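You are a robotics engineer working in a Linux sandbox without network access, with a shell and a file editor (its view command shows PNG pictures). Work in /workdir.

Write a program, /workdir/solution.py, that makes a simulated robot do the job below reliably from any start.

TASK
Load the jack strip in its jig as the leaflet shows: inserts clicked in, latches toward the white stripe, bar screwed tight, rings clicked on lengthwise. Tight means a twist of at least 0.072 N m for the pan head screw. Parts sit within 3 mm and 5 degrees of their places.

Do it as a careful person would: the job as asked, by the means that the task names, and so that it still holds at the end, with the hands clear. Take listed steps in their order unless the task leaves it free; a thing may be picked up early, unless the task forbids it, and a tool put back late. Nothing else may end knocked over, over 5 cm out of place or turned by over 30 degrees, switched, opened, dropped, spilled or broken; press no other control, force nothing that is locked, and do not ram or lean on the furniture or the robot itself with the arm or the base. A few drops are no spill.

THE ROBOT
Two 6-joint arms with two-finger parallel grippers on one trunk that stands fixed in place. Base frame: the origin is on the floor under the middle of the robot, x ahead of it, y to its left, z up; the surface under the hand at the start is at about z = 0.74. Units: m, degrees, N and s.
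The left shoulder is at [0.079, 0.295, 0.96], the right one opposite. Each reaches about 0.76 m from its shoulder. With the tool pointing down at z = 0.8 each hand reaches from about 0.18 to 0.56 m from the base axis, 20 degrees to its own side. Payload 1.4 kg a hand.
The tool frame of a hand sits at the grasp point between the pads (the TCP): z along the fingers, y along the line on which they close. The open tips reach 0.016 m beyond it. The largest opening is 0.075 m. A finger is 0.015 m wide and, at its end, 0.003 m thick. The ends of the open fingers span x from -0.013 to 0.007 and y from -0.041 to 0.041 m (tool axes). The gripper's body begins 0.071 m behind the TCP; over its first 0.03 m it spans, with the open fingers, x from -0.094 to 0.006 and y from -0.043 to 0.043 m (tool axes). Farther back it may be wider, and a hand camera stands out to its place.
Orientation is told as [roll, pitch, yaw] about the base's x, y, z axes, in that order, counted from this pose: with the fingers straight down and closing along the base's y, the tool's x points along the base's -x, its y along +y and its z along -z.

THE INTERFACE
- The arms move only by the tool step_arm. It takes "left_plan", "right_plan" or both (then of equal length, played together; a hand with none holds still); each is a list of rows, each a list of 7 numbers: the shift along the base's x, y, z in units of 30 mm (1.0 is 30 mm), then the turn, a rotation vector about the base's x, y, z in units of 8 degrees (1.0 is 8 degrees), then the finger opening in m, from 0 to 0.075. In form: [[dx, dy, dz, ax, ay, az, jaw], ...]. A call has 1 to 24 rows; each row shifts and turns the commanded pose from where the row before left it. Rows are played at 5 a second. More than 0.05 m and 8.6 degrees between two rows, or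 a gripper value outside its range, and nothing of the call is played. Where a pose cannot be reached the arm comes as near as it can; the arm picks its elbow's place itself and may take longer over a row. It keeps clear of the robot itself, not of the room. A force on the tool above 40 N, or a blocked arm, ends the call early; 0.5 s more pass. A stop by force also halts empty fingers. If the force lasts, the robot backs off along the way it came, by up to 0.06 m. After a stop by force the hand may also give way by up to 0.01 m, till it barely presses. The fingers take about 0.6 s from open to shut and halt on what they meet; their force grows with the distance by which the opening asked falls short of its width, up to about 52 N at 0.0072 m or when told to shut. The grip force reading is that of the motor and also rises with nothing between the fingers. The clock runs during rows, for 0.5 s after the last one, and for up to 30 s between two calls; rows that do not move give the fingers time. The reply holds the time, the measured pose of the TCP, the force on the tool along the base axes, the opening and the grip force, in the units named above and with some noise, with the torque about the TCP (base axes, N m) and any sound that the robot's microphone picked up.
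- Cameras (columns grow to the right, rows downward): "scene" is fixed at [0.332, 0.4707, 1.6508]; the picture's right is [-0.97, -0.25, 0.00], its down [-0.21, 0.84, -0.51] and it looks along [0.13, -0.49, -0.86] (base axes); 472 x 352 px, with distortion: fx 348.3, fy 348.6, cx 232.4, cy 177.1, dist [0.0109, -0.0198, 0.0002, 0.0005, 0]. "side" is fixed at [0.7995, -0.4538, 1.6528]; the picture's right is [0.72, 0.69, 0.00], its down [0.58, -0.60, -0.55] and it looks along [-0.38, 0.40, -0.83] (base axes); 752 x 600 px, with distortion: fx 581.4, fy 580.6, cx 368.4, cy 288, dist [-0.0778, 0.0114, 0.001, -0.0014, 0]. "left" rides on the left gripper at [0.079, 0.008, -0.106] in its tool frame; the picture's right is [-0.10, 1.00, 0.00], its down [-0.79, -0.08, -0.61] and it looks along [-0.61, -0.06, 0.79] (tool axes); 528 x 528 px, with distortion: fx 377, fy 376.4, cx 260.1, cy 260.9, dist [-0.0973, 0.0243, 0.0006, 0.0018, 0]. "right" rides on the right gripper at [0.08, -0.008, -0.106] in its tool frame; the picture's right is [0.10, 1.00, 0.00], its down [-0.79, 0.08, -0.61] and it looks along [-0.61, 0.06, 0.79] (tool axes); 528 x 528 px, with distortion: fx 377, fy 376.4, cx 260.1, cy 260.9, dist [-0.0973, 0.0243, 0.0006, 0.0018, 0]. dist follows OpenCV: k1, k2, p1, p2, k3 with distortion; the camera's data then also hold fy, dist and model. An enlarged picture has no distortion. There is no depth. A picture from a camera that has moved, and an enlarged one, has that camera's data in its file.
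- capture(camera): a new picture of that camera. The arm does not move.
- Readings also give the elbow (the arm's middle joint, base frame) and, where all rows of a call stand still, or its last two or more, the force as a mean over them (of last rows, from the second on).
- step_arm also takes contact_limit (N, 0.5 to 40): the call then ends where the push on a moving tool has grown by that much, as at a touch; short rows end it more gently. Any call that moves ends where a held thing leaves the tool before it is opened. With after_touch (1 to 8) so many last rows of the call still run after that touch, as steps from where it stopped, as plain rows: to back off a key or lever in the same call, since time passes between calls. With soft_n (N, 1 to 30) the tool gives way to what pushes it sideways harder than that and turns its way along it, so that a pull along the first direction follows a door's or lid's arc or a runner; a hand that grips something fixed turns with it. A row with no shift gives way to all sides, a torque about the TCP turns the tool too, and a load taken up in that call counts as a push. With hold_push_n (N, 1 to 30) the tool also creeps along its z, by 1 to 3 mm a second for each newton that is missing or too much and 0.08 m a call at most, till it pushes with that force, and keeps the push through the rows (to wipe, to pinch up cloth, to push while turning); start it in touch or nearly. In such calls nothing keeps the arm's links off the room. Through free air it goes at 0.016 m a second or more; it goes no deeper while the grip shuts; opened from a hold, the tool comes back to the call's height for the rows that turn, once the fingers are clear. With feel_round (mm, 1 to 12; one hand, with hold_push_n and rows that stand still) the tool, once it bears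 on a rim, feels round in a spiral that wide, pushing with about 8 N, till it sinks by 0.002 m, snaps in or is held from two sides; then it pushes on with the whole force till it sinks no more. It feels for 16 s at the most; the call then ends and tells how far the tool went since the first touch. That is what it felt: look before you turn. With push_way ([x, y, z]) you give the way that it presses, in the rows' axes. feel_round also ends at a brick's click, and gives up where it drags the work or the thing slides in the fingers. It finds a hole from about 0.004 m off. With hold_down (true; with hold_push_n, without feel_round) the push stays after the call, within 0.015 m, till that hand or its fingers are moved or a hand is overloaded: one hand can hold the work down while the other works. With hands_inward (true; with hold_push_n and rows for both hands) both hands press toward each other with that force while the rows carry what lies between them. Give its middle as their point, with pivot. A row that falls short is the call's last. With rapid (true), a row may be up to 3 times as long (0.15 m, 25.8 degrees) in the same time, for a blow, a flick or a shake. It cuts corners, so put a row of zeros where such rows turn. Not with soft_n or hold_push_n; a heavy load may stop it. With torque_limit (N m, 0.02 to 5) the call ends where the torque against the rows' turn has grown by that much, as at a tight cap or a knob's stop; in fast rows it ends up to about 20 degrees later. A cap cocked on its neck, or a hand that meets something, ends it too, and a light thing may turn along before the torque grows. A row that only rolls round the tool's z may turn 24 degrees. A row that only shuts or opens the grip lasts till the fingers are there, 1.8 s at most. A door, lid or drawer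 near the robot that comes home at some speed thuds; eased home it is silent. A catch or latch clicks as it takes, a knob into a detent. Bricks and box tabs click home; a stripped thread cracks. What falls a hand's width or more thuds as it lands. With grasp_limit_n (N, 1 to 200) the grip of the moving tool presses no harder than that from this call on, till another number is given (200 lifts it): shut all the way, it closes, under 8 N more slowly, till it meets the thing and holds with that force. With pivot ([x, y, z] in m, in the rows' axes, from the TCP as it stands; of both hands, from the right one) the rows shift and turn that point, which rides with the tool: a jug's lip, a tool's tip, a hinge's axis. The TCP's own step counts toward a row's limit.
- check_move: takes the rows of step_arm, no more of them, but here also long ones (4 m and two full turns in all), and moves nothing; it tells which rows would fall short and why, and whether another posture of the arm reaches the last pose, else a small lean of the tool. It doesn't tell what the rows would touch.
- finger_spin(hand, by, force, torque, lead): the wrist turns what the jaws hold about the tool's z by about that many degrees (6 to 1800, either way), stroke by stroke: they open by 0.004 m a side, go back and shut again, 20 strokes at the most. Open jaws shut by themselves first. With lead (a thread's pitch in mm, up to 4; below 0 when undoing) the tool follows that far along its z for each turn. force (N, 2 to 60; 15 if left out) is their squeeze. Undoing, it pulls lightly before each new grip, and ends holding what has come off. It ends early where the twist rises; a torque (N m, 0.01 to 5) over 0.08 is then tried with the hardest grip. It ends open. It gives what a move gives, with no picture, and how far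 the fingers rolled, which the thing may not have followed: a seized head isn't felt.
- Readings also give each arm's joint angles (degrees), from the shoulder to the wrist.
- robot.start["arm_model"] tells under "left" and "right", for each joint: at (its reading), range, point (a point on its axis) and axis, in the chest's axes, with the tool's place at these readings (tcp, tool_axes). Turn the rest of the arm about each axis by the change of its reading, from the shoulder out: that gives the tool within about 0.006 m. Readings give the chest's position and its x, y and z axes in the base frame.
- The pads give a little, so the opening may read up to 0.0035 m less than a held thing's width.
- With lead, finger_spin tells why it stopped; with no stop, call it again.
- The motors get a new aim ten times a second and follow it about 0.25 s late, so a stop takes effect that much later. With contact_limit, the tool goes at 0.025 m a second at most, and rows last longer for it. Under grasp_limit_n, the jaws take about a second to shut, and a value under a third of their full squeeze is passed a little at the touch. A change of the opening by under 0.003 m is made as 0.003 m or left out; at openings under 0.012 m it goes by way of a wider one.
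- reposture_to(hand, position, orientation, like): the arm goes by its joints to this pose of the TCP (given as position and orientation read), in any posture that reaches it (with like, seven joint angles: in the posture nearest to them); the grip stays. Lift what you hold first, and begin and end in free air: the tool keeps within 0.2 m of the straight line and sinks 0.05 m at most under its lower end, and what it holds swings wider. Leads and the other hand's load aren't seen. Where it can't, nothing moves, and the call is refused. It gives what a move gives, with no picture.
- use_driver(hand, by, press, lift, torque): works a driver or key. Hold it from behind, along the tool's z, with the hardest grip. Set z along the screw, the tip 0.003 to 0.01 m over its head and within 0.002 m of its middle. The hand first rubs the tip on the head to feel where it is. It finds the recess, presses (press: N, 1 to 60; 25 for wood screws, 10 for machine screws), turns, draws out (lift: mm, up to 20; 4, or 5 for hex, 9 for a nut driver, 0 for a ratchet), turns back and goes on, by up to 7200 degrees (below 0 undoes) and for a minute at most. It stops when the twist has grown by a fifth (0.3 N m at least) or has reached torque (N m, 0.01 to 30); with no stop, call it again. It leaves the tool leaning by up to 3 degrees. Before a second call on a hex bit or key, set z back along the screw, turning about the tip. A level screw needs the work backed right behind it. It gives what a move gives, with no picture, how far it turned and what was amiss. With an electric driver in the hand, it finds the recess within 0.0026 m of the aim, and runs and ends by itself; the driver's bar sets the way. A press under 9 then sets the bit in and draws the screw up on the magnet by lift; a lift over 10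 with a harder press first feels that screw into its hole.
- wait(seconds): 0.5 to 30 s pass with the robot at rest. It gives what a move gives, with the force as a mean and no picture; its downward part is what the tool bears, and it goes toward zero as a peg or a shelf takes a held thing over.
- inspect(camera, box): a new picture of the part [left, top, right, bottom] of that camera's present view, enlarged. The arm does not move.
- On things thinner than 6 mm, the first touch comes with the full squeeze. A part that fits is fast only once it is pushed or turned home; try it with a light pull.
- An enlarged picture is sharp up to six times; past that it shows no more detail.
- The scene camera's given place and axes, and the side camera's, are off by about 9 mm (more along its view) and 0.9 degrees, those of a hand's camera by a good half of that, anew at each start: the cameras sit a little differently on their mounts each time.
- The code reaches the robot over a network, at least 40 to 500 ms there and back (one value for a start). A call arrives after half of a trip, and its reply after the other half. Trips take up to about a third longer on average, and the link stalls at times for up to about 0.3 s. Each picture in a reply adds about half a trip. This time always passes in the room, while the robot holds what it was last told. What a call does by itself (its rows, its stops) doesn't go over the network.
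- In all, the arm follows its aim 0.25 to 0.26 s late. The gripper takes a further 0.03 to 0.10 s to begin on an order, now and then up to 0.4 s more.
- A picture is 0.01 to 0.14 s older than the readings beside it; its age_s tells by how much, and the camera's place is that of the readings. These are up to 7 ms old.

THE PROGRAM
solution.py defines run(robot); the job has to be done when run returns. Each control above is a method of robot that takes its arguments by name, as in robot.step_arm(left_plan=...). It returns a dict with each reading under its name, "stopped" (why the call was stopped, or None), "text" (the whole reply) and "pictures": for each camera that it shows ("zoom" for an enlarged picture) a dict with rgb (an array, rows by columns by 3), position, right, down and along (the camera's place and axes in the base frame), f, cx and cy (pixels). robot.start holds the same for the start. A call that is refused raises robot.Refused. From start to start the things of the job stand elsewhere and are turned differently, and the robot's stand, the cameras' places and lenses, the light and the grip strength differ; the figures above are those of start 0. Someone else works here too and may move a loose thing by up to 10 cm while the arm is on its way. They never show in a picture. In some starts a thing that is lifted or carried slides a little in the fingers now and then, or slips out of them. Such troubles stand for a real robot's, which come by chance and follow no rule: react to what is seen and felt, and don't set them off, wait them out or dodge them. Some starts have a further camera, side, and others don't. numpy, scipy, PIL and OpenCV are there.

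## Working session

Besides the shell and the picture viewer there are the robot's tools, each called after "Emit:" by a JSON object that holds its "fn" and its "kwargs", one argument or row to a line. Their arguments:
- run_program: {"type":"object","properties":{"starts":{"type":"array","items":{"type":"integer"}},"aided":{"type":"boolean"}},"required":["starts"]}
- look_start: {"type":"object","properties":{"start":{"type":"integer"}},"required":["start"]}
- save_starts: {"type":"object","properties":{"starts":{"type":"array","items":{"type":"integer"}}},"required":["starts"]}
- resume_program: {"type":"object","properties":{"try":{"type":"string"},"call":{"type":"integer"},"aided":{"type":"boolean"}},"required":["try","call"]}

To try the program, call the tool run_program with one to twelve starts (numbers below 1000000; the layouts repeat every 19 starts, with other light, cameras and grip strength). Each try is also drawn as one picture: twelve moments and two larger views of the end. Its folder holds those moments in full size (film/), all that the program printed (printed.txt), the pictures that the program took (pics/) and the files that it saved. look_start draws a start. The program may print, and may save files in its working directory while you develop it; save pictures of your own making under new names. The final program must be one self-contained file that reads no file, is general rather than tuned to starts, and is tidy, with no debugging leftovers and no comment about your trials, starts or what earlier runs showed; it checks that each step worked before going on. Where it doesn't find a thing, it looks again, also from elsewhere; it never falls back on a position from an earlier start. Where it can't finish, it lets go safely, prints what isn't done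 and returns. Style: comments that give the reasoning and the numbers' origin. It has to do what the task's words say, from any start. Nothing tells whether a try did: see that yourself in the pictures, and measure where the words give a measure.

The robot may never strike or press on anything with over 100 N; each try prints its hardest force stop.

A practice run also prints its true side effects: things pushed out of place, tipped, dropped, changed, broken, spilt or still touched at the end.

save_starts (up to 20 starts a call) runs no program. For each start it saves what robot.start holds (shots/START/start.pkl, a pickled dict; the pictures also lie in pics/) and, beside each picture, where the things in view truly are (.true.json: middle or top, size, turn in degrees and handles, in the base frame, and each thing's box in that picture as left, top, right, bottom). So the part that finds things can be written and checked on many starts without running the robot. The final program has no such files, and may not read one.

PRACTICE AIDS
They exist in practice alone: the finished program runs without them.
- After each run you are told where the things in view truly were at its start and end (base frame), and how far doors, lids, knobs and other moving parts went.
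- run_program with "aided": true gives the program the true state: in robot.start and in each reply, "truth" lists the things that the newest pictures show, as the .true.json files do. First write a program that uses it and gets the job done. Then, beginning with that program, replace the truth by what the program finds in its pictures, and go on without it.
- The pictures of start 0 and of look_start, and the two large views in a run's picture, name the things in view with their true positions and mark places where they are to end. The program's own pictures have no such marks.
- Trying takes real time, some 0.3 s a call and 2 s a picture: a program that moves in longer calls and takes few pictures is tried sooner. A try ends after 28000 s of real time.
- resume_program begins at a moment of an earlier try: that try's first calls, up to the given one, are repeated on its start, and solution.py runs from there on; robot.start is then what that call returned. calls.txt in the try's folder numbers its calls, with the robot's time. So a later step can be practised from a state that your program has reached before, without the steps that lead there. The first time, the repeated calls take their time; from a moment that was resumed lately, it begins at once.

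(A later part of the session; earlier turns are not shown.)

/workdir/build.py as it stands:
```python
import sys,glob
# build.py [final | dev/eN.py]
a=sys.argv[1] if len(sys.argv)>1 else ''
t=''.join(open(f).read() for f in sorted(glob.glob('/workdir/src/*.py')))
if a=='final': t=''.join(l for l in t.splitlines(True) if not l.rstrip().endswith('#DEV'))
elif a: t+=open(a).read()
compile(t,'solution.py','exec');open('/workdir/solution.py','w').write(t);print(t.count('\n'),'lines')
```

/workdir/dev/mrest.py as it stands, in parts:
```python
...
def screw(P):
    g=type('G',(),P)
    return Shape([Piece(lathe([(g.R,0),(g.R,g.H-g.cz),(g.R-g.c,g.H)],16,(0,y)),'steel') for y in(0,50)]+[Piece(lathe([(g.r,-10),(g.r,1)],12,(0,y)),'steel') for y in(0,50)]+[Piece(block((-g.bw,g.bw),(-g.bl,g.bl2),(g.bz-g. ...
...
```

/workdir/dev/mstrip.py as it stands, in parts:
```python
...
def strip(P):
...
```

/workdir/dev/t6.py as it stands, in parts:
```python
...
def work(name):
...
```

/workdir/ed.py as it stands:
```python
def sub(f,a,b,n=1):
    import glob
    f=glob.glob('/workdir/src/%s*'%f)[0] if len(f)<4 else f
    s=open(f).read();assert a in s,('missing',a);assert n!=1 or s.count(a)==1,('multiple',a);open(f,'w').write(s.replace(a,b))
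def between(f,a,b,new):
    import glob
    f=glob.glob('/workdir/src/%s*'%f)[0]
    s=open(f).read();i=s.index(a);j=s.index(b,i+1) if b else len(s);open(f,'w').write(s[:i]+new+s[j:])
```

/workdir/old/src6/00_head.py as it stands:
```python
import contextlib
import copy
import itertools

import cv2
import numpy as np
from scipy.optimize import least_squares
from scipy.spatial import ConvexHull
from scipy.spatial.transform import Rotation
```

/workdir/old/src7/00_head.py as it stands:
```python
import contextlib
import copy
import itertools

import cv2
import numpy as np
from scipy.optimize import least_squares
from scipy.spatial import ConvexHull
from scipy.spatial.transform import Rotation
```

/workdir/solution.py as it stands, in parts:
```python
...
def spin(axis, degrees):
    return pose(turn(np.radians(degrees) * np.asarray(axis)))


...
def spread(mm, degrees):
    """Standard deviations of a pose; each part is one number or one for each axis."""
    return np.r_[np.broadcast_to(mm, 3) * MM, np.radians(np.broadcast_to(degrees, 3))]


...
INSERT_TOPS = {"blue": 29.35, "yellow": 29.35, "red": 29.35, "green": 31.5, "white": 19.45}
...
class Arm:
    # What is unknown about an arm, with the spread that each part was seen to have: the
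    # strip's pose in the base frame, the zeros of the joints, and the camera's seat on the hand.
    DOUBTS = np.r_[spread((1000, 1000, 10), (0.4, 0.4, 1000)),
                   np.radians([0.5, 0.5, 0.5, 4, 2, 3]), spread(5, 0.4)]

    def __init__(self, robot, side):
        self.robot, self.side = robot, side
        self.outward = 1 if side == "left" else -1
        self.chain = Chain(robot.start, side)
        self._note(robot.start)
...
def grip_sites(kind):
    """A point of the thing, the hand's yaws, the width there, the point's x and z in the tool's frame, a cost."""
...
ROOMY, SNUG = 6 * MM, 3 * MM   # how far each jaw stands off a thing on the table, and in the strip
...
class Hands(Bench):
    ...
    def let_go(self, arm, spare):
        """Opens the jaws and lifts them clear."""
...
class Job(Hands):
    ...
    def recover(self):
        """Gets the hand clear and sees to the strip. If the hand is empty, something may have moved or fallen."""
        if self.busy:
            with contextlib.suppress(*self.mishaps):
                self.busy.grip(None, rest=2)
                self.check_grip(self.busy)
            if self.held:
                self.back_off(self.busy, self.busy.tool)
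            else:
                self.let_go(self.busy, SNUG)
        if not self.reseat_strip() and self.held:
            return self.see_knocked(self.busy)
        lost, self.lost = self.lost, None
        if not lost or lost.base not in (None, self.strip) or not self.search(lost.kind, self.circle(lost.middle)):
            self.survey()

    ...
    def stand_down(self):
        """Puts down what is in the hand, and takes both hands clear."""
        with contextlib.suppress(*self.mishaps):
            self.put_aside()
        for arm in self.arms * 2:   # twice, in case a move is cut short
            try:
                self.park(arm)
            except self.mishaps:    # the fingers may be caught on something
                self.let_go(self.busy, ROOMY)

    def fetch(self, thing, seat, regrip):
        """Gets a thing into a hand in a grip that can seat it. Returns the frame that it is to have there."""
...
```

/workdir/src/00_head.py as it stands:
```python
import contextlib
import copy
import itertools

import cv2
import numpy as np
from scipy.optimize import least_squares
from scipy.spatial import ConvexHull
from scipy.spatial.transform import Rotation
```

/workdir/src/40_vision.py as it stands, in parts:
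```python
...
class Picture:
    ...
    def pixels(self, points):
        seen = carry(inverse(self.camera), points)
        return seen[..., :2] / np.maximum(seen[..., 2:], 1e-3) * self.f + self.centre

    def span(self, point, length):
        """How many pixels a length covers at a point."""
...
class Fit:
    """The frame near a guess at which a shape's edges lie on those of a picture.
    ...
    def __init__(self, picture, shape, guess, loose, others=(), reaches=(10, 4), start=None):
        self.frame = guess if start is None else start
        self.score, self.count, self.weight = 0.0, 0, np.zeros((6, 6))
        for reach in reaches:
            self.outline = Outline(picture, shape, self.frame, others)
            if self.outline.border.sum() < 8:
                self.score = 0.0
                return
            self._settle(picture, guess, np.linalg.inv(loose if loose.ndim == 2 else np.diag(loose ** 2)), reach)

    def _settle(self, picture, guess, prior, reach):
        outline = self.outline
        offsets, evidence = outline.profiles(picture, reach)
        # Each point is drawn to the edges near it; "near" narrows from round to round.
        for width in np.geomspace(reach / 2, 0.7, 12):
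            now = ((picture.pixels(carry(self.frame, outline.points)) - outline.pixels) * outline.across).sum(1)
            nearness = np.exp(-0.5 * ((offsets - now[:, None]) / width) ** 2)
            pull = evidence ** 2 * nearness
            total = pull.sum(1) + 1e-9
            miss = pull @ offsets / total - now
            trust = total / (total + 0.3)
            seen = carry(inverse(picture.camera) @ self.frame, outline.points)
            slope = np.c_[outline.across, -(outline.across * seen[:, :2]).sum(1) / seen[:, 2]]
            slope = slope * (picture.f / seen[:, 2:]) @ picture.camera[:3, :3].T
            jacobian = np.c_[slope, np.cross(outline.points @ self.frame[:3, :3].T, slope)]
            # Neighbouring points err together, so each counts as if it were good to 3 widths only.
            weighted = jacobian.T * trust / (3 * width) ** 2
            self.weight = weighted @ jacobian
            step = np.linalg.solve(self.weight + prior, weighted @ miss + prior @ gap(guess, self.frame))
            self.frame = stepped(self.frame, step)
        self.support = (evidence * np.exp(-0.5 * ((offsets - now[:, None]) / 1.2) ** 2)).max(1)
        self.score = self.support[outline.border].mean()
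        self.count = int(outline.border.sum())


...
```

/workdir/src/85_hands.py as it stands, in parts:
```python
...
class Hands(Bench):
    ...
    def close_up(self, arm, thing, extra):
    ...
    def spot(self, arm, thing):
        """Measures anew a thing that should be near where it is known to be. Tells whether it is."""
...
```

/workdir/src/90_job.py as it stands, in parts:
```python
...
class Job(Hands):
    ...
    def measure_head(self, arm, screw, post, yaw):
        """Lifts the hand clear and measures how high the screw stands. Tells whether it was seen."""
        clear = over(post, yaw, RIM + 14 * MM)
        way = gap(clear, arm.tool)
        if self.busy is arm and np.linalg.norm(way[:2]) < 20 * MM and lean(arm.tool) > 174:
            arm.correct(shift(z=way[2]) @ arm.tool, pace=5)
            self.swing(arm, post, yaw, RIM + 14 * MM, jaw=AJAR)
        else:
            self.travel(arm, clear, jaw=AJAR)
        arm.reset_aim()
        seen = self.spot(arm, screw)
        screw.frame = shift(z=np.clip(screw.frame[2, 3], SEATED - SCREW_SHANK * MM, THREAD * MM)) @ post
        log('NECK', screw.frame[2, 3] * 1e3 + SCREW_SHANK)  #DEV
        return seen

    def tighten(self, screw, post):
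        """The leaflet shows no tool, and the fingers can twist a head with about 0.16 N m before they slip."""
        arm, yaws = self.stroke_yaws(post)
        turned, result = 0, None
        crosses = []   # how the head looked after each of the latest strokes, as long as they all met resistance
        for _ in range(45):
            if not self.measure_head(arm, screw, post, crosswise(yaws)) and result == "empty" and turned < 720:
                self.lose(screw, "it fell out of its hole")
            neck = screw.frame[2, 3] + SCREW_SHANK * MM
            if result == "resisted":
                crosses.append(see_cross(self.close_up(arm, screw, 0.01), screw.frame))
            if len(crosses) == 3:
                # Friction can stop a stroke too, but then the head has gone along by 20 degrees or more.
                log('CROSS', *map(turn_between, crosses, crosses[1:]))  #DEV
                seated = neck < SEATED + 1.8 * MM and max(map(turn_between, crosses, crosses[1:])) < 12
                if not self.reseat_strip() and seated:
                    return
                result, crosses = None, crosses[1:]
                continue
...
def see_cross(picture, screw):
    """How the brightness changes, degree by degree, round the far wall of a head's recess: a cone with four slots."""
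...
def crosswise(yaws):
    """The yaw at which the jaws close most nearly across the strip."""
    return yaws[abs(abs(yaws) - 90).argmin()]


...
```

```bash
cd /workdir && cat > p_.py <<'E'
from ed import *
sub('90','''"""Lifts the hand clear and measures how high the screw stands. Tells whether it was seen."""''','''"""Lifts the hand clear and measures how high the screw stands. Returns whether it was seen, and its cross."""''')
sub('90','''        seen = self.spot(arm, screw)
''','''        seen = self.spot(arm, screw)
        cross = see_cross(self.close_up(arm, screw, 0.01), screw.frame)
''')
sub('90','''        return seen

''','''        return seen, cross

''')
sub('90','''            if not self.measure_head(arm, screw, post, crosswise(yaws)) and result == "empty" and turned < 720:
''','''            seen, cross = self.measure_head(arm, screw, post, crosswise(yaws))
            if not seen and result == "empty" and turned < 720:
''')
sub('90','crosses.append(see_cross(self.close_up(arm, screw, 0.01), screw.frame))','crosses.append(cross)')
E
python3 p_.py; rm p_.py; cat src/20_shapes.py src/30_parts.py; tail -20 src/40_vision.py | head -3; cat src/45_colours.py src/60_ground.py src/80_plans.py
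```

```text
# ---------------------------------------------------------------------------
# Shapes: unions of convex pieces, given in millimetres
# ---------------------------------------------------------------------------

# Typical colours. They only tell which way the colour should change across an
# edge, so another light or colour cast does no harm.
COLOURS = {
    "table": (118, 135, 114), "black": (55, 55, 58), "white": (215, 215, 210),
    "wood": (185, 145, 85), "blue": (40, 85, 165), "yellow": (190, 160, 30),
    "red": (160, 35, 35), "green": (30, 130, 60), "brass": (165, 130, 45),
    "steel": (155, 153, 152), "orange": (215, 100, 35), "hole": (60, 60, 60),
    "shiny": (150, 150, 150), "recess": (150, 150, 150), "unknown": (110, 110, 110),
}
PAINTS = list(COLOURS)


class Piece:
    """The convex hull of some points, of one colour."""

    def __init__(self, points, paint, edges=True):
        points = np.asarray(points, float) * MM
        hull = ConvexHull(points)
        self.paint = PAINTS.index(paint)
        self.points = points[hull.vertices]
        self.planes = np.unique(hull.equations.round(7), axis=0)
        self.middle = (points.min(0) + points.max(0)) / 2
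        self.radius = np.linalg.norm(points - self.middle, axis=1).max()
        # The hull comes in triangles: only sides between different planes are edges.
        self.edges = [points[np.delete(triangle, corner)]
                      for face, triangle in enumerate(hull.simplices)
                      for corner, other in enumerate(hull.neighbors[face])
                      if edges and other > face
                      and hull.equations[face, :3] @ hull.equations[other, :3] < 0.9999]

    def cast(self, origin, rays):
        slope = rays @ self.planes[:, :3].T + 1e-15
        reach = -(self.planes[:, :3] @ origin + self.planes[:, 3]) / slope
        entries = np.where(slope < 0, reach, -np.inf)
        entry = entries.max(1)
        hit = (entry > 0) & (entry < np.where(slope > 0, reach, np.inf).min(1))
        return np.where(hit, entry, np.inf), self.planes[entries.argmax(1), :3]


class Lettering:
    """White print on the plane z = 0, from a mask whose rows run along x and columns along y."""

    def __init__(self, mask, corner, step):
        self.paint = PAINTS.index("white")
        self.mask, self.corner, self.step = mask, np.array(corner) * MM, step * MM
        self.height = 0.2 * MM   # the print is on a thin label
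        self.edges = []
        for contour in cv2.findContours(mask, cv2.RETR_LIST, cv2.CHAIN_APPROX_NONE)[0]:
            flat = cv2.approxPolyDP(contour, 0.1 / step, True)[:, 0, ::-1] * self.step + self.corner
            loop = np.c_[flat, np.full(len(flat), self.height)]
            self.edges += list(np.stack([loop, np.roll(loop, 1, 0)], 1))
        self.points = np.vstack(self.edges)
        self.middle = self.points.mean(0)
        self.radius = np.linalg.norm(self.points - self.middle, axis=1).max()

    def cast(self, origin, rays):
        reach = (self.height - origin[2]) / (rays[:, 2] + 1e-15)
        cells = ((origin[:2] + reach[:, None] * rays[:, :2] - self.corner) / self.step).round()
        cells = np.clip(cells, 0, np.array(self.mask.shape) - 1).astype(int)
        hit = (reach > 0) & (self.mask[cells[:, 0], cells[:, 1]] > 0)
        return np.where(hit, reach, np.inf), np.tile(Z, (len(rays), 1))


class Shape:
    def __init__(self, pieces):
        self.pieces = pieces
        self.edges = np.array([edge for piece in pieces for edge in piece.edges])
        self.points = np.vstack([piece.points for piece in pieces])
        self.middles = np.array([piece.middle for piece in pieces])
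        self.radii = np.array([piece.radius for piece in pieces])
        self.middle = (self.points.min(0) + self.points.max(0)) / 2
        self.size = np.ptp(self.points, axis=0).max()
        self.paint = PAINTS[pieces[0].paint]   # the colour by which it is found

    def cloud(self, spacing):
        """Points along all edges."""
        return np.vstack([np.linspace(a, b, int(np.linalg.norm(b - a) / spacing) + 2) for a, b in self.edges])

    def cast(self, origin, rays):
        """Distance, paint and face normal where unit rays first meet the shape."""
        distance = np.full(len(rays), np.inf)
        paint = np.zeros(len(rays), int)
        normal = np.zeros((len(rays), 3))
        to_middles = self.middles - origin
        # Only the rays through a piece's bounding ball need the full test.
        passing = (to_middles @ rays.T) ** 2 > ((to_middles ** 2).sum(1) - self.radii ** 2)[:, None]
        for index in np.flatnonzero(passing.any(1)):
            near = np.flatnonzero(passing[index])
            reach, facing = self.pieces[index].cast(origin, rays[near])
            first = reach < distance[near]
            distance[near[first]], normal[near[first]] = reach[first], facing[first]
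            paint[near[first]] = self.pieces[index].paint
        return distance, paint, normal


def block(xs, ys, zs, bevel=0.0):
    """Corner points of a box whose edges are bevelled."""
    corners = np.array(list(itertools.product(xs, ys, zs)), float)
    inward = np.sign(corners.mean(0) - corners) * bevel
    return np.vstack([corners + inward * (1 - axis) for axis in np.eye(3)])


def prism(outline, zs):
    return [(x, y, z) for x, y in outline for z in zs]


def lathe(profile, sides=16, at=(0, 0), phase=0.0):
    """Points of a turned part; profile lists (radius, z)."""
    angles = 2 * np.pi * (np.arange(sides) + phase) / sides
    return [(at[0] + r * np.cos(a), at[1] + r * np.sin(a), z) for r, z in profile for a in angles]


def pierced(xs, ys, at, profile, paint, sides=16, phase=0.0):
    """A plate round a hole, as convex sectors; profile lists the hole's (radius, z)."""
    heights = [min(z for _, z in profile), max(z for _, z in profile)]
    low, high = np.array([min(xs), min(ys)]) - at, np.array([max(xs), max(ys)]) - at
    corners = np.array(list(itertools.product(xs, ys))) - np.array(at, float)
    pieces = []
    for k in range(sides):
        angles = 2 * np.pi * (np.array([k, k + 1]) + phase) / sides
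        ways = np.c_[np.cos(angles), np.sin(angles)] + 1e-12
        rim = [way * np.where(way > 0, high / way, low / way).min() for way in ways]
        rim += [c for c in corners if (np.arctan2(c[1], c[0]) - angles[0]) % (2 * np.pi) < 2 * np.pi / sides]
        wall = [(*(at + r * way), z) for way in ways for r, z in profile]
        pieces.append(Piece(wall + prism(np.add(rim, at), heights), paint))
    return pieces


# ---------------------------------------------------------------------------
# The parts. All sizes were measured by fitting these shapes to close-up
# pictures; the ports' pitch sets the scale.
# ---------------------------------------------------------------------------

# The leaflet: the colour for each of the ports 1 to 10, and the order in which they go in.
LOADING = ("blue", "yellow", "white", "blue", "green", "red", "blue", "white", "yellow", "green")
INSERT_ORDER = ("blue", "red", "yellow", "green", "white")

COUNTS = {"bar": 1, "screw": 2, "ring": 2, **{colour: LOADING.count(colour) for colour in LOADING}}
HOLDERS = {"ring holder": ("ring", 5.3), "screw holder": ("screw", 5.5)}   # what stands in it, and how deep

PITCH = 19.5
PORTS = [(4.5 - port) * PITCH for port in range(10)]
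POST = 112.0            # from the strip's middle to each screw
POCKET_FLOOR = 35.3     # the bar rests this high above the plate
NEST = 7.2              # the strip lies loose in its jig, this deep
NOSE = 7.4              # an insert enters its port this deep
INSERT_TOPS = {"blue": 29.35, "yellow": 29.35, "red": 29.35, "green": 31.5, "white": 19.45}
BAR_HEIGHT, BAR_TAB = 10.8, 3.0
RING_HOLE = 50.0        # from the bar's middle to each ring
SCREW_HEAD, SCREW_SHANK = 4.1, 9.85
RECESS = 2.87           # the radius of the recess in a screw's head
HEAD_MIDDLE = (SCREW_SHANK + 2) * MM * Z
THREAD = 34.0           # a screw's tip meets the thread this high above the plate
RING_PEG = 7.0
FINGERTIP = 12.8        # beyond the tool's origin, as pictures show it
PAD = 16.0              # the pads touch this far beyond it, as the robot's description says
WIDE_OPEN = 0.075

# The port numbers as pen strokes, in tenths of a millimetre to the right and upward.
DIGITS = {
    "1": "-17,20 1,29 0,-27 | -17,-27 17,-27",
    "2": "-18,20 -9,28 6,28 14,19 11,6 -15,-17 -21,-27 16,-28",
    "3": "-18,20 -6,29 11,26 15,10 -3,0 16,-10 13,-26 -7,-30 -19,-19",
    "4": "9,-29 10,29 3,28 -24,-14 20,-15",
    "5": "13,28 -16,28 -18,2 3,7 16,-2 13,-23 -5,-29 -20,-19",
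    "6": "13,23 2,29 -13,24 -20,0 -13,-25 1,-30 14,-23 15,-2 2,5 -16,-2",
    "7": "-20,29 17,28 -2,-5 -9,-29",
    "8": "-6,-1 -19,17 -9,29 10,28 16,15 6,5 -19,-7 -15,-27 8,-30 18,-15 5,4",
    "9": "-17,-22 -5,-30 11,-24 18,1 11,25 -4,29 -18,21 -16,-3 7,-6 12,10",
    "0": "-2,29 -14,23 -17,-2 -13,-24 1,-30 13,-22 16,0 13,22 3,29",
}


def port_numbers():
    """Without its numbers the strip looks the same when shifted by one port."""
    corner, step = np.array([-22.0, -100.0]), 0.05
    mask = np.zeros((220, 4000), np.uint8)
    for port, y in enumerate(PORTS):
        number = str(port + 1)
        for place, digit in enumerate(number):
            middle = np.array([-16.75, y - 5.0 * (place - (len(number) - 1) / 2)])
            for stroke in DIGITS[digit].split("|"):
                right, up = np.array([point.split(",") for point in stroke.split()], float).T / 10
                cells = (np.c_[up, -right] + middle - corner) / step
                cv2.polylines(mask, [cells[:, ::-1].round().astype(np.int32)], False, 1, int(1.2 / step))
    return Lettering(mask, corner, step)


def make_jig():
    """Origin: that of the plate, when it lies in the nest that six blocks form."""
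    pieces = [Piece(block((-42.65, 42.65), (-150, 150), (-28, -8), 2.5), "wood")]
    for s in (-1, 1):
        blocks = [((-35, 35), (127.4, 145)), ((-35, -22.5), (102, 127.4)), ((22.5, 35), (102, 127.4))]
        pieces += [Piece(block(xs, np.multiply(ys, s), (-10, NEST - 8), 1.2), "wood") for xs, ys in blocks]
        pieces.append(Piece(block((-12, 12), (s * 150, s * 172), (-28, -24)), "unknown"))   # its bracket
    return Shape(pieces)


def make_plate():
    """The bare strip. Origin: top middle of the plate; x toward the stripe, y toward port 1."""
    lead, half_x, half_y, cut = 0.9, 8.17, 7.41, 3.14   # a port, its chamfer and its two keyed corners
    wall = ((lead, 0), (0, -lead), (0, -8))
    pieces = [port_numbers(), Piece(block((14.95, 20.7), (-100.15, 100.15), (-1, 0.05)), "white")]
    for above, below in zip([None] + PORTS, PORTS + [None]):
        rib = [(101.8, 0), (101.8, -8)] if above is None else [(above - half_y - out, z) for out, z in wall]
        rib += [(-101.8, 0), (-101.8, -8)] if below is None else [(below + half_y + out, z) for out, z in wall]
        pieces.append(Piece([(x, y, z) for x in (-12, 12) for y, z in rib], "black"))
    for s in (-1, 1):
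        rail = [(22, 0), (22, -8)] + [(half_x + out, z) for out, z in wall]
        pieces.append(Piece([(s * x, y, z) for y in (-101.8, 101.8) for x, z in rail], "black"))
        for y in PORTS:
            key = [(u - half_x, y + s * (half_y - v), z) for out, z in wall
                   for far in [cut + 1.5 - 1.414 * out] for u, v in ((-1.5, -1.5), (far, -1.5), (-1.5, far))]
            pieces.append(Piece(key, "black"))
        floor, top = POCKET_FLOOR, POCKET_FLOOR + 4
        end = [block((-22, 22), (101.8, 127), (-8, -2)),
               block((-11.75, 11.75), (POST - 7.9, POST + 7.9), (-8, 30.4), 1),
               block((-12, 12), (POST - 8, POST + 11.4), (29.4, floor)),
               [(x, POST + y, z) for x in (-12, 12)
                for y, z in ((11.4, floor), (11.4, top), (9.4, top), (7.9, top - 1.5), (7.9, floor))]]
        end += [[(t * x, POST + y, z) for y in (-8, 7.9)
                 for x, z in ((12, floor), (12, top), (9.85, top), (8.35, top - 1.5), (8.35, floor))] for t in (-1, 1)]
        pieces += [Piece(np.multiply(points, (1, s, 1)), "black") for points in end]
    return Shape(pieces)


def make_insert(colour):
    """Origin: middle of the nose's underside; x toward the latch."""
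    top = INSERT_TOPS[colour]
    nose = [(x, s * y) for x, y in ((8.05, 7.25), (-5.05, 7.25), (-8.05, 4.25)) for s in (-1, 1)]
    latch = [(x, y, z) for y in (-4.5, 4.5) for x, z in ((9.5, 8.4), (10.8, 8.4), (11.85, 18), (9.5, 18))]
    pieces = [Piece(block((-10.5, 10.5), (-8.2, 8.2), (NOSE, top), 1), colour),
              Piece(prism(nose, (0, NOSE + 1)), colour), Piece(latch, colour)]
    if colour == "white":       # coax coupler: nut, barrel and core
        pieces += [Piece(lathe([(6.5, top - 1), (6.5, 21.6), (5.7, 22.4)], 6, phase=0.5), "brass"),
                   Piece(lathe([(4.7, top), (4.7, 32.15), (3.5, 33.35)], 10, phase=0.5), "brass"),
                   Piece(lathe([(3.06, top), (3.06, 33.55)], 10, phase=0.5), "white")]
    for s in (-1, 1):
        if colour == "green":   # fibre coupler: two dust caps
            pieces.append(Piece(block((-4.06, 4.06), (s * 0.7, s * 6.3), (top - 1, 32.6), 0.4), "white"))
        elif colour != "white":  # jack: two rows of teeth
            pieces += [Piece(block((x - 1.55, x + 1.55), (s * 2.9, s * 7.9), (top - 1.3, 30.6), 0.45), "white")
                       for x in np.arange(-2, 3) * 4.2]
            pieces.append(Piece(block((-8.4, 8.4), (s * 3.1, s * 7.6), (top - 1, 29.5)), "black"))
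    return Shape(pieces)


def make_bar():
    """Origin: middle of the underside; y along the bar."""
    square = [(1.414 * half, z) for half, z in ((3.2, 0), (3.2, BAR_HEIGHT - 1), (4.2, BAR_HEIGHT))]
    round_hole = [(3.0, 0), (3.0, BAR_TAB - 0.7), (3.7, BAR_TAB)]
    pieces = []
    for s in (-1, 1):
        pieces += pierced((-8, 8), (s * 100, s * 119.5), (0, s * POST), round_hole, "steel", 12)
        pieces += pierced((-8, 8), (0, s * 100), (0, s * RING_HOLE), square, "steel", 4, 0.5)
        pieces.append(Piece(lathe(square[:2], 4, (0, s * RING_HOLE), 0.5), "hole"))   # its walls look dark
    return Shape(pieces)


def make_ring():
    """Origin: tip of the peg; x along the ring."""
    boxes = [((-15, 15), (-6, 6), (0, 4.1)), ((-3.1, 3.1), (-3.1, 3.1), (-RING_PEG, 2))]
    for s in (-1, 1):
        boxes += [((s * 15, s * 11.05), (-6, 6), (4.1, 22.25)), ((s * 15, s * 1.55), (-6, 6), (22.25, 26.2))]
    return Shape([Piece(block(*box, 0.93) + RING_PEG * Z, "orange") for box in boxes])


def make_screw():
    """Origin: the tip."""
    neck, top = SCREW_SHANK, SCREW_SHANK + SCREW_HEAD
    return Shape([Piece(lathe([(4.56, neck), (4.56, top - 1.1), (3.65, top)], 20), "shiny"),
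                  Piece(lathe([(RECESS, neck + 1), (RECESS, top + 0.01)], 20), "recess"),
                  Piece(lathe([(2.5, 1), (2.5, neck + 1)]), "shiny"),
                  Piece(lathe([(1.75, 0), (2.1, 1)]), "shiny")])


def make_holder(half_width, thickness, height, foot):
< truncated 58 characters > middle of its top; y along it."""
    return Shape([Piece(block((-half_width, half_width), (-50.2, 50.2), (-thickness, 0), 0.3), "wood"),
                  Piece(block((-foot, foot), (-72, 72), (-height, 5.5 - height)), "unknown")])


def finger_pieces(opening, paint):
    """In the tool's frame. The side toward the camera is straight, the back slopes at 45 degrees."""
    def section(up, thick, back_thick, inset=0.0):
        inner, z = opening / MM / 2 - 0.76 + 0.066 * up, FINGERTIP - up
        front, back = 7.0 - 0.033 * up - inset, -5.1 - 1.0 * up
        return [(front, inner, z), (front, inner + thick - 0.7, z), (front - 0.7, inner + thick, z),
                (back, inner, z), (back, inner + back_thick, z)]

    knee = section(24.1, 6.7, 5)
    halves = section(0, 3.1, 3.1, 0.5) + section(0.5, 3.6, 3.6) + knee, knee + section(66, 22.6, 10)
    return [Piece(np.multiply(half, (1, s, 1)), paint) for half in halves for s in (-1, 1)]


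def make_hand(opening):
    """What the hand hides from its own camera."""
    body = Piece(block((-94, 6), (-90, 90), (-101, -50)), "unknown")
    return Shape(finger_pieces(opening, "unknown") + [body])


SHAPES = {colour: make_insert(colour) for colour in INSERT_TOPS}
SHAPES.update({"jig": make_jig(), "plate": make_plate(), "bar": make_bar(), "ring": make_ring(), "screw": make_screw(),
               "ring holder": make_holder(18.4, 9, 10, 14), "screw holder": make_holder(17, 11, 15.5, 17),
               "fingers": Shape(finger_pieces(WIDE_OPEN, "black"))})
SHAPES["strip"] = Shape(SHAPES["plate"].pieces + SHAPES["jig"].pieces)


    outline = Outline(picture, shape, guess, others, spacing=8.0)
    chosen = np.flatnonzero(outline.border)
    if len(chosen) < 8:
# Range of hue in degrees and least saturation of each paint once the light is evened out.
HUES = {"red": (-15, 14, 0.45), "orange": (17, 29, 0.55), "wood": (30, 41, 0.35), "yellow": (43, 66, 0.55),
        "green": (122, 150, 0.4), "blue": (200, 240, 0.4)}
# What else can pass for a paint.
GREYS = ("white", "steel", "shiny", "brass")
ALIKE = {"yellow": ("brass", "wood"), "white": GREYS, "steel": GREYS, "shiny": GREYS}


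def paint_masks(picture, table_colour):
    """Which pixels show which paint. The table serves as the reference for brightness and colour cast."""
    even = cv2.GaussianBlur(picture.rgb.astype(np.float32), (0, 0), 1) * COLOURS["table"] / table_colour
    hue, saturation, value = np.moveaxis(cv2.cvtColor(even.astype(np.float32), cv2.COLOR_RGB2HSV), -1, 0)
    lit = value > 35
    masks = {paint: ((hue - low) % 360 < high - low) & (saturation > least) & lit
             for paint, (low, high, least) in HUES.items()}
    masks["table"] = (abs(hue - 110) < 30) & (saturation > 0.09) & (saturation < 0.32) & lit
    masks["white"] = masks["steel"] = masks["shiny"] = (saturation < 0.22) & ~masks["table"] & (value > 75)
    return masks


def blobs(picture, mask, height):
    """Middle, length, width (mm) and bearing (degrees) of each patch of a mask, taken to lie at a height."""
    mask = cv2.morphologyEx(mask.astype(np.uint8), cv2.MORPH_OPEN, np.ones((3, 3)))
    mask = cv2.morphologyEx(mask, cv2.MORPH_CLOSE, np.ones((7, 7)))
    for contour in cv2.findContours(mask, cv2.RETR_EXTERNAL, cv2.CHAIN_APPROX_SIMPLE)[0]:
        rim = picture.places(contour[:, 0], height)[:, :2] / MM
        middle, sides, angle = cv2.minAreaRect(rim.astype(np.float32))
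        yield np.r_[np.array(middle) * MM, height], max(sides), min(sides), angle + 90 * (sides[0] < sides[1])


def silhouette(picture, things, margin, paints=PAINTS):
    """The pixels that (shape, frame) things cover with some paints, widened by margin pixels."""
    mask = np.zeros(picture.rgb.shape[:2], np.uint8)
    for shape, frame in things:
        for piece in (piece for piece in shape.pieces if PAINTS[piece.paint] in paints):
            corners = np.clip(picture.pixels(carry(frame, piece.points)), -9999, 9999)
            cv2.fillConvexPoly(mask, cv2.convexHull(corners.round().astype(np.int32)), 1)
    return cv2.dilate(mask, np.ones((2 * margin + 1,) * 2)) > 0


def best_fit(picture, shape, guesses, reach, loose, others=(), tries=3):
    """The best fit near any of several rough guesses, each up to reach pixels off."""
    slid = sorted((slide(picture, shape, guess, reach, others) for guess in guesses), key=lambda pair: -pair[1])
    fits = [Fit(picture, shape, slide(picture, shape, guess, 16, others)[0], loose, others, (16, 8, 4))
            for guess, _ in slid[:tries]]
    return max(fits, key=lambda fit: fit.score)


# ---------------------------------------------------------------------------
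# Room to move: a map of how high things stand
# ---------------------------------------------------------------------------

class Thing:
    def __init__(self, kind, frame):
        self.kind, self.shape, self.frame = kind, SHAPES[kind], frame
        self.base = None      # the strip or holder that it sits in
        self.sure = 0.0       # evidence that an insert's latch is on the side that its frame says
        self.askew = False    # it leans on something
        self.done = False

    def __iter__(self):
        return iter((self.shape, self.frame))

    @property
    def middle(self):
        return carry(self.frame, self.shape.middle)


class Ground:
    """The height of what stands on the bench, in cells of a millimetre."""

    CORNER, CELLS = np.array([-0.35, -0.6]), (650, 1200)

    def __init__(self, things, clutter=None):
        self.heights = np.full(self.CELLS, TABLE, np.float32)
        if clutter is not None:
            self.heights[clutter] += 32 * MM   # as thick as a screwdriver's handle
        pieces = [carry(frame, piece.points) for shape, frame in things for piece in shape.pieces]
        known = np.full(self.CELLS, TABLE, np.float32)
        for corners in sorted(pieces, key=lambda corners: corners[:, 2].max()):
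            cv2.fillConvexPoly(known, cv2.convexHull(np.stack(self.cells(corners)[::-1], -1)), corners[:, 2].max())
        self.heights = np.maximum(self.heights, known)
        self.widened = {}

    @classmethod
    def cells(cls, points):
        cells = np.clip(((points[..., :2] - cls.CORNER) / MM).round(), 0, np.array(cls.CELLS) - 1).astype(np.int32)
        return cells[..., 0], cells[..., 1]

    def within(self, margin):
        """The greatest height within margin millimetres of each cell."""
        if margin not in self.widened:
            disc = cv2.getStructuringElement(cv2.MORPH_ELLIPSE, (2 * margin + 1,) * 2)
            self.widened[margin] = cv2.dilate(self.heights, disc)
        return self.widened[margin]

    def room(self, frames, points, margins):
        """For each margin (mm) and frame: how far the points, carried by it, stay above what is near."""
        rooms = []
        for batch in np.array_split(np.asarray(frames, np.float32), len(frames) // 200 + 1):
            carried = points.astype(np.float32) @ np.swapaxes(batch[:, :3, :3], 1, 2) + batch[:, None, :3, 3]
            cells = self.cells(carried)
            rooms.append([(carried[..., 2] - self.within(margin)[cells]).min(1) for margin in margins])
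        return np.hstack(rooms)

    def roomiest(self, spots):
        """Of some spots, those farthest from anything first."""
        free = cv2.distanceTransform((self.heights < TABLE + MM).astype(np.uint8), cv2.DIST_L2, 3)
        return spots[np.argsort(-np.minimum(free[self.cells(spots)], 80), kind="stable")]


def hand_cloud(arm, *openings):
    """Points on the fingers at these openings, on the gripper's body and on the camera."""
    points = [Shape([Piece(block((-94, 6), (-45, 45), (-101, -50)), "black")]).cloud(12 * MM),
              carry(arm.mount, block((-15, 15), (-15, 15), (-25, 5)) * MM)]
    for opening in openings:
        pieces, half = finger_pieces(opening + 1.5 * MM, "black"), opening / MM / 2
        # Behind its pad a finger has a heel that touches things sooner than its looks suggest.
        pads = [Piece(block(xs, (s * half, s * (half + 3.5)), zs), "black")
                for xs, zs in (((-8, 7), (10.5, PAD)), ((-16, 7), (2, 10.5))) for s in (-1, 1)]
        points += [Shape(pads + pieces[:2]).cloud(2.5 * MM), Shape(pieces[2:]).cloud(7 * MM)]
    points = np.vstack(points)
    return points[np.unique((points / MM).round(), axis=0, return_index=True)[1]]


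def yaw_of(tool):
    return heading(tool @ pose(FINGERS_DOWN))


def facing(yaw, tilt):
    """The tool's frame at orientation [0, tilt, yaw]. A tilt below 0 lowers the camera."""
    return spin(Z, yaw) @ spin(Y, tilt) @ pose(FINGERS_DOWN)


# ---------------------------------------------------------------------------
# Planning: which hand takes a thing, how, and where it sets it down
# ---------------------------------------------------------------------------

HOVER = 25 * MM   # a hand takes its close looks from this far above where it grips or lets go
REGRIP = 8.0      # what setting a thing down on its way costs, in the units of Grips.costs


def grip_sites(kind):
    """A point of the thing, the hand's yaws, the width there, the point's x and z in the tool's frame, a cost."""
    if kind == "bar":   # held anywhere but at its middle, it droops
        return [((0, 0, 7), (90,), 16.1, (0, 12), 0)]
    if kind == "ring":
        return [((0, 0, 30), (0,), 12, (0, 10), 0), ((0, 0, 22), (90,), 30, (0, 12), 4)]
    if kind == "screw":   # the jaws spit out a head that is less than 3 mm inside the pads' edges
        places = ((0, 10), 0), ((2.5, 11.2), 1), ((-3, 11.2), 1), ((0, 12), 4), ((3.3, 12.4), 7), ((-4, 12.4), 7)
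        return [((0, 0, SCREW_SHANK + 2), (0,), 9, place, cost) for place, cost in places]
    if kind == "white":
        return [((0, 0, 28.5), (0, 90, 180, -90), 9.4, (0, 12), 1),
                ((0, 0, 15), (90, -90), 21, (0, 12), 0), ((0, 0, 15), (0, 180), 16.4, (0, 12), 0)]
    top = INSERT_TOPS[kind]
    return [((0, 0, top - 5), (90, -90), 21, (0, 12), 0), ((0, 0, top - 2.5), (90, -90), 21, (0, 12), 2.5),
            ((0, 0, top - 8), (0, 180), 16.4, (0, 12), 0)]


class Grips:
    """All the ways in which a hand can hold one kind of thing."""

    def __init__(self, kind):
        ways = [(shift(*np.multiply(point, MM)) @ facing(yaw, tilt) @ shift(-x * MM, 0, -z * MM), width * MM, cost)
                for point, yaws, width, (x, z), cost in grip_sites(kind) for yaw in yaws for tilt in range(-180, 180, 5)]
        self.frames, self.widths, self.dislikes = map(np.array, zip(*ways))
        self.alike = np.array([spin(Z, yaw) for yaw in range(0, 360, {"bar": 180, "ring": 180, "screw": 15}.get(kind, 360))])

    def only(self, frame, width):
        """The one grip in which the thing is held now."""
        grips = copy.copy(self)
        grips.frames, grips.widths, grips.dislikes = frame[None], np.array([width]), np.zeros(1)
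        return grips

    def costs(self, arm, ground, frames, spare):
        """For each frame of the thing and each grip: the cost, and the tool's frame. The jaws open spare a side."""
        tools = np.array(frames)[:, None, None] @ self.alike @ self.frames[:, None]
        lean = np.degrees(np.arccos(np.clip(-tools[..., 2, 2], -1, 1)))
        costs = np.where((lean < 62) & (abs(tools[..., 2, 1]) < 0.35), (lean / 30) ** 2, np.inf)
        costs += 30 * abs(tools[..., 2, 1])
        # From low down the camera sees glare, and tells distances along the bench badly.
        elevation = np.degrees(np.arcsin(tools[..., 2, :3] @ unit(arm.mount[:3, 3])))
        costs += (np.maximum(25 - elevation, 0) / 7) ** 2
        for rise in (0, HOVER):
            open_ = np.isfinite(costs)
            if open_.any():
                slack = arm.postures(shift(z=rise) @ tools[open_])[1]
                costs[open_] += np.where(slack > 1, (np.maximum(12 - slack, 0) / 6) ** 2, np.inf)
        for width in np.unique(self.widths):
            open_ = np.isfinite(costs) & (self.widths == width)[:, None]
            if open_.any():
                rooms = ground.room(tools[open_], hand_cloud(arm, width - MM, width + 2 * spare), [0, 2, 5]) / MM
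                costs[open_] += np.where(rooms[0] > -4, (2, 0.4, 0.15) @ np.clip(-rooms, 0, 8), np.inf)
        best = costs.argmin(-1)
        return costs.min(-1), np.take_along_axis(tools, best[..., None, None, None], 2)[:, :, 0]


GRIPS = {kind: Grips(kind) for kind in (*INSERT_TOPS, "bar", "ring", "screw")}
ROOMY, SNUG = 6 * MM, 3 * MM   # how far each jaw stands off a thing on the table, and in the strip


class Route:
    """The cheapest way to get a thing to its seat, if need be by way of stops where it is gripped anew."""

    def __init__(self, arms, ground, kind, seat, stops):
        self.arms, self.ground, self.grips, self.shape = arms, ground, GRIPS[kind], SHAPES[kind]
        self.seat, self.stops = seat, list(stops)
        seating = [self.grips.costs(arm, ground, [seat], SNUG)[0][0] for arm in arms]
        self.onward = 2 * np.array(seating) + self.grips.dislikes   # by arm and grip; the seat matters most
        if self.stops:
            stopping = np.stack([self.grips.costs(arm, ground, stops, ROOMY)[0] for arm in arms], 1)
            for _ in range(3):
                self.from_stops = (stopping + self.onward).min((1, 2)) + REGRIP
                by_stops = (stopping + self.from_stops[:, None, None]).min(0) + self.grips.dislikes
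                self.onward = np.minimum(self.onward, by_stops)

    def taking(self, frame):
        """Cost, arm, tool frame and width of the best grip on the thing where it lies."""
        # Far from the strip a thing may seem to lie some millimetres too low, and the table with it.
        sunk = shift(z=min(carry(frame, self.shape.points)[:, 2].min() - TABLE, 0))
        choices = []
        for arm, onward in zip(self.arms, self.onward):
            costs, tools = self.grips.costs(arm, self.ground, [inverse(sunk) @ frame], ROOMY)
            costs = costs[0] + onward
            choices.append((costs.min(), arm, sunk @ tools[0, costs.argmin()], self.grips.widths[costs.argmin()]))
        return min(choices, key=lambda choice: choice[0])

    def leaving(self, arm, hold, width, doubt=0):
        """Where a thing that is held so goes next, and whether that is its seat, which costs doubt more."""
        grips = self.grips.only(inverse(hold), width)
        costs, tools = grips.costs(arm, self.ground, [self.seat], SNUG)
        choices = [(2 * costs[0, 0] + doubt, tools[0, 0] @ hold, True)]
        if self.stops:
            costs, tools = grips.costs(arm, self.ground, self.stops, ROOMY)
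            costs = costs[:, 0] + np.minimum(self.from_stops, 1000)
            choices.append((costs.min(), tools[costs.argmin(), 0] @ hold, False))
        log('leaving', [c[0] for c in choices])  #DEV
        cost, target, seated = min(choices, key=lambda choice: choice[0])
        if np.isinf(cost):
            raise Trouble("there is no way to set it down")
        return target, seated
```

```bash
cd /workdir && cat > p_.py <<'E'
from ed import *
s=open('src/00_head.py').read()
open('src/00_head.py','w').write('''"""Loads the jack strip as its leaflet shows: ten inserts, the bar, two screws, two rings.

The holes forgive about a millimetre, while the arms' readings are off by several. So everything is
measured by the hand cameras, by fitting the edges of each part's shape to enlarged pictures:

1. Each arm is calibrated on its own fingers and on the strip.
2. Both cameras sweep the bench for the parts and for what is in the way.
3. For each part a hand and a grip are chosen; a part that lies badly is set down and gripped anew.
4. The part is lined up over its place in pictures that show both, lowered, and pushed till it clicks.
   The screws are turned by the fingers till they resist and their heads no longer follow.

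Each step is checked by sight, sound or grip, and is tried again if it did not work.
"""

'''+s)
sub('50','with the spread that each part was seen to have: the\n    # strip\'s pose in the base frame, the zeros of the joints, and the camera\'s seat on the hand.',
 'with spreads that add up to the errors in the robot\'s description:\n    # the strip\'s pose in the base frame, the zeros of the joints, and the camera\'s seat on the hand.')
E
python3 p_.py; rm p_.py; python3 build.py final; awk 'length>120{print NR": "length": "$0}' solution.py; python3 - <<'E'
import re,ast,collections
s=open('/workdir/solution.py').read();t=ast.parse(s)
names=set()
for n in ast.walk(t):
    if isinstance(n,(ast.FunctionDef,ast.ClassDef)): names.add(n.name)
    if isinstance(n,ast.Name) and isinstance(n.ctx,ast.Store): names.add(n.id)
    if isinstance(n,ast.Attribute) and isinstance(n.ctx,ast.Store): names.add(n.attr)
    if isinstance(n,ast.arg): names.add(n.arg)
loads={n.id for n in ast.walk(t) if isinstance(n,ast.Name) and isinstance(n.ctx,ast.Load)}|{n.attr for n in ast.walk(t) if isinstance(n,ast.Attribute) and isinstance(n.ctx,ast.Load)}
print('unused',names-loads)
import builtins
print('undefined',{n.id for n in ast.walk(t) if isinstance(n,ast.Name) and isinstance(n.ctx,ast.Load)}-names-set(dir(builtins)))
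for f in ast.walk(t):
    if isinstance(f,ast.FunctionDef):
        st={n.id for n in ast.walk(f) if isinstance(n,ast.Name) and isinstance(n.ctx,ast.Store)}|{a.arg for a in f.args.args}
        ld={n.id for n in ast.walk(f) if isinstance(n,ast.Name) and isinstance(n.ctx,ast.Load)}
        if st-ld-{'_'}: print(f.name,st-ld-{'_'})
E
```

```text
2145 lines
665: 122:     """Joints that stick and slip overshoot small steps by as much again, so the first 2 mm and 0.6 degrees count half."""
1158: 121:         fit = max((Fit(picture, shape, rival, loose, reaches=(12, 6, 3)) for rival in rivals), key=lambda fit: fit.score)
1339: 121:                 for point, yaws, width, (x, z), cost in grip_sites(kind) for yaw in yaws for tilt in range(-180, 180, 5)]
1341: 125:         self.alike = np.array([spin(Z, yaw) for yaw in range(0, 360, {"bar": 180, "ring": 180, "screw": 15}.get(kind, 360))])
1544: 121:         """Measures how the thing sits in the fingers, where it may have slid or swivelled. Tells whether it was seen."""
1689: 126:         self.line_up(arm, shift(z=depth + 4 * MM) @ target, spread((0.8, 0.8, 2), degrees), self.held.kind not in INSERT_TOPS)
1920: 121:         """Presses on a thing's top with shut fingers. In their grip it may have jammed, or they sat on its neighbour."""
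unused {'__init__', '_', '__iter__', 'run'}
undefined {'np', 'contextlib', 'ConvexHull', 'itertools', 'Rotation', 'trouble', 'least_squares', 'copy', 'cv2'}
```

```bash
cd /workdir && cat > p_.py <<'E'
from ed import *
sub('50','"""Joints that stick and slip overshoot small steps by as much again, so the first 2 mm and 0.6 degrees count half."""','"""Joints that stick and slip make small steps twice as long, so the first 2 mm and 0.6 degrees count half."""')
sub('70','''        fit = max((Fit(picture, shape, rival, loose, reaches=(12, 6, 3)) for rival in rivals), key=lambda fit: fit.score)
''','''        fit = max((Fit(picture, shape, rival, loose, reaches=(12, 6, 3)) for rival in rivals),
                  key=lambda fit: fit.score)
''')
sub('80','''                for point, yaws, width, (x, z), cost in grip_sites(kind) for yaw in yaws for tilt in range(-180, 180, 5)]
''','''                for point, yaws, width, (x, z), cost in grip_sites(kind)
                for yaw in yaws for tilt in range(-180, 180, 5)]
''')
sub('80','''        self.alike = np.array([spin(Z, yaw) for yaw in range(0, 360, {"bar": 180, "ring": 180, "screw": 15}.get(kind, 360))])
''','''        symmetry = {"bar": 180, "ring": 180, "screw": 15}.get(kind, 360)
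        self.alike = np.array([spin(Z, yaw) for yaw in range(0, 360, symmetry)])
''')
sub('85','"""Measures how the thing sits in the fingers, where it may have slid or swivelled. Tells whether it was seen."""','"""Measures how the thing sits in the fingers, where it may slide or swivel. Tells whether it was seen."""')
sub('85','''spread((0.8, 0.8, 2), degrees), self.held.kind not in INSERT_TOPS)
''','''spread((0.8, 0.8, 2), degrees),
                     self.held.kind not in INSERT_TOPS)   # this low, a post or a neighbour hides an insert
''')
sub('90','"""Presses on a thing\'s top with shut fingers. In their grip it may have jammed, or they sat on its neighbour."""','"""Presses on a thing\'s top with shut fingers: it may have jammed in their grip, or they met its neighbour."""')
sub('40','''        self.score, self.count, self.weight = 0.0, 0, np.zeros((6, 6))''','''        self.score, self.weight = 0.0, np.zeros((6, 6))''')
sub('40','''        self.support = (evidence * np.exp(-0.5 * ((offsets - now[:, None]) / 1.2) ** 2)).max(1)
        self.score = self.support[outline.border].mean()
        self.count = int(outline.border.sum())
''','''        support = (evidence * np.exp(-0.5 * ((offsets - now[:, None]) / 1.2) ** 2)).max(1)
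        self.score = support[outline.border].mean()
''')
sub('90','''                self.let_go(self.busy, ROOMY)

    def fetch''','''                with contextlib.suppress(*self.mishaps):
                    self.let_go(self.busy or arm, ROOMY)

    def fetch''')
sub('45','# Range of hue in degrees','''# ---------------------------------------------------------------------------
# Finding things by their colours
# ---------------------------------------------------------------------------

# Range of hue in degrees''')
s=open('src/45_colours.py').read();i=s.index('def best_fit')
open('src/40_vision.py','a').write(s[i:]);open('src/45_colours.py','w').write(s[:i])
E
python3 p_.py; rm p_.py; grep -n '\.count\b\|\.support' src/*; python3 build.py final; awk 'length>120{print NR": "length}' solution.py; python3 build.py; python3 -c "import solution"
```

```text
src/30_parts.py:10:COUNTS = {"bar": 1, "screw": 2, "ring": 2, **{colour: LOADING.count(colour) for colour in LOADING}}
2153 lines
2234 lines
```

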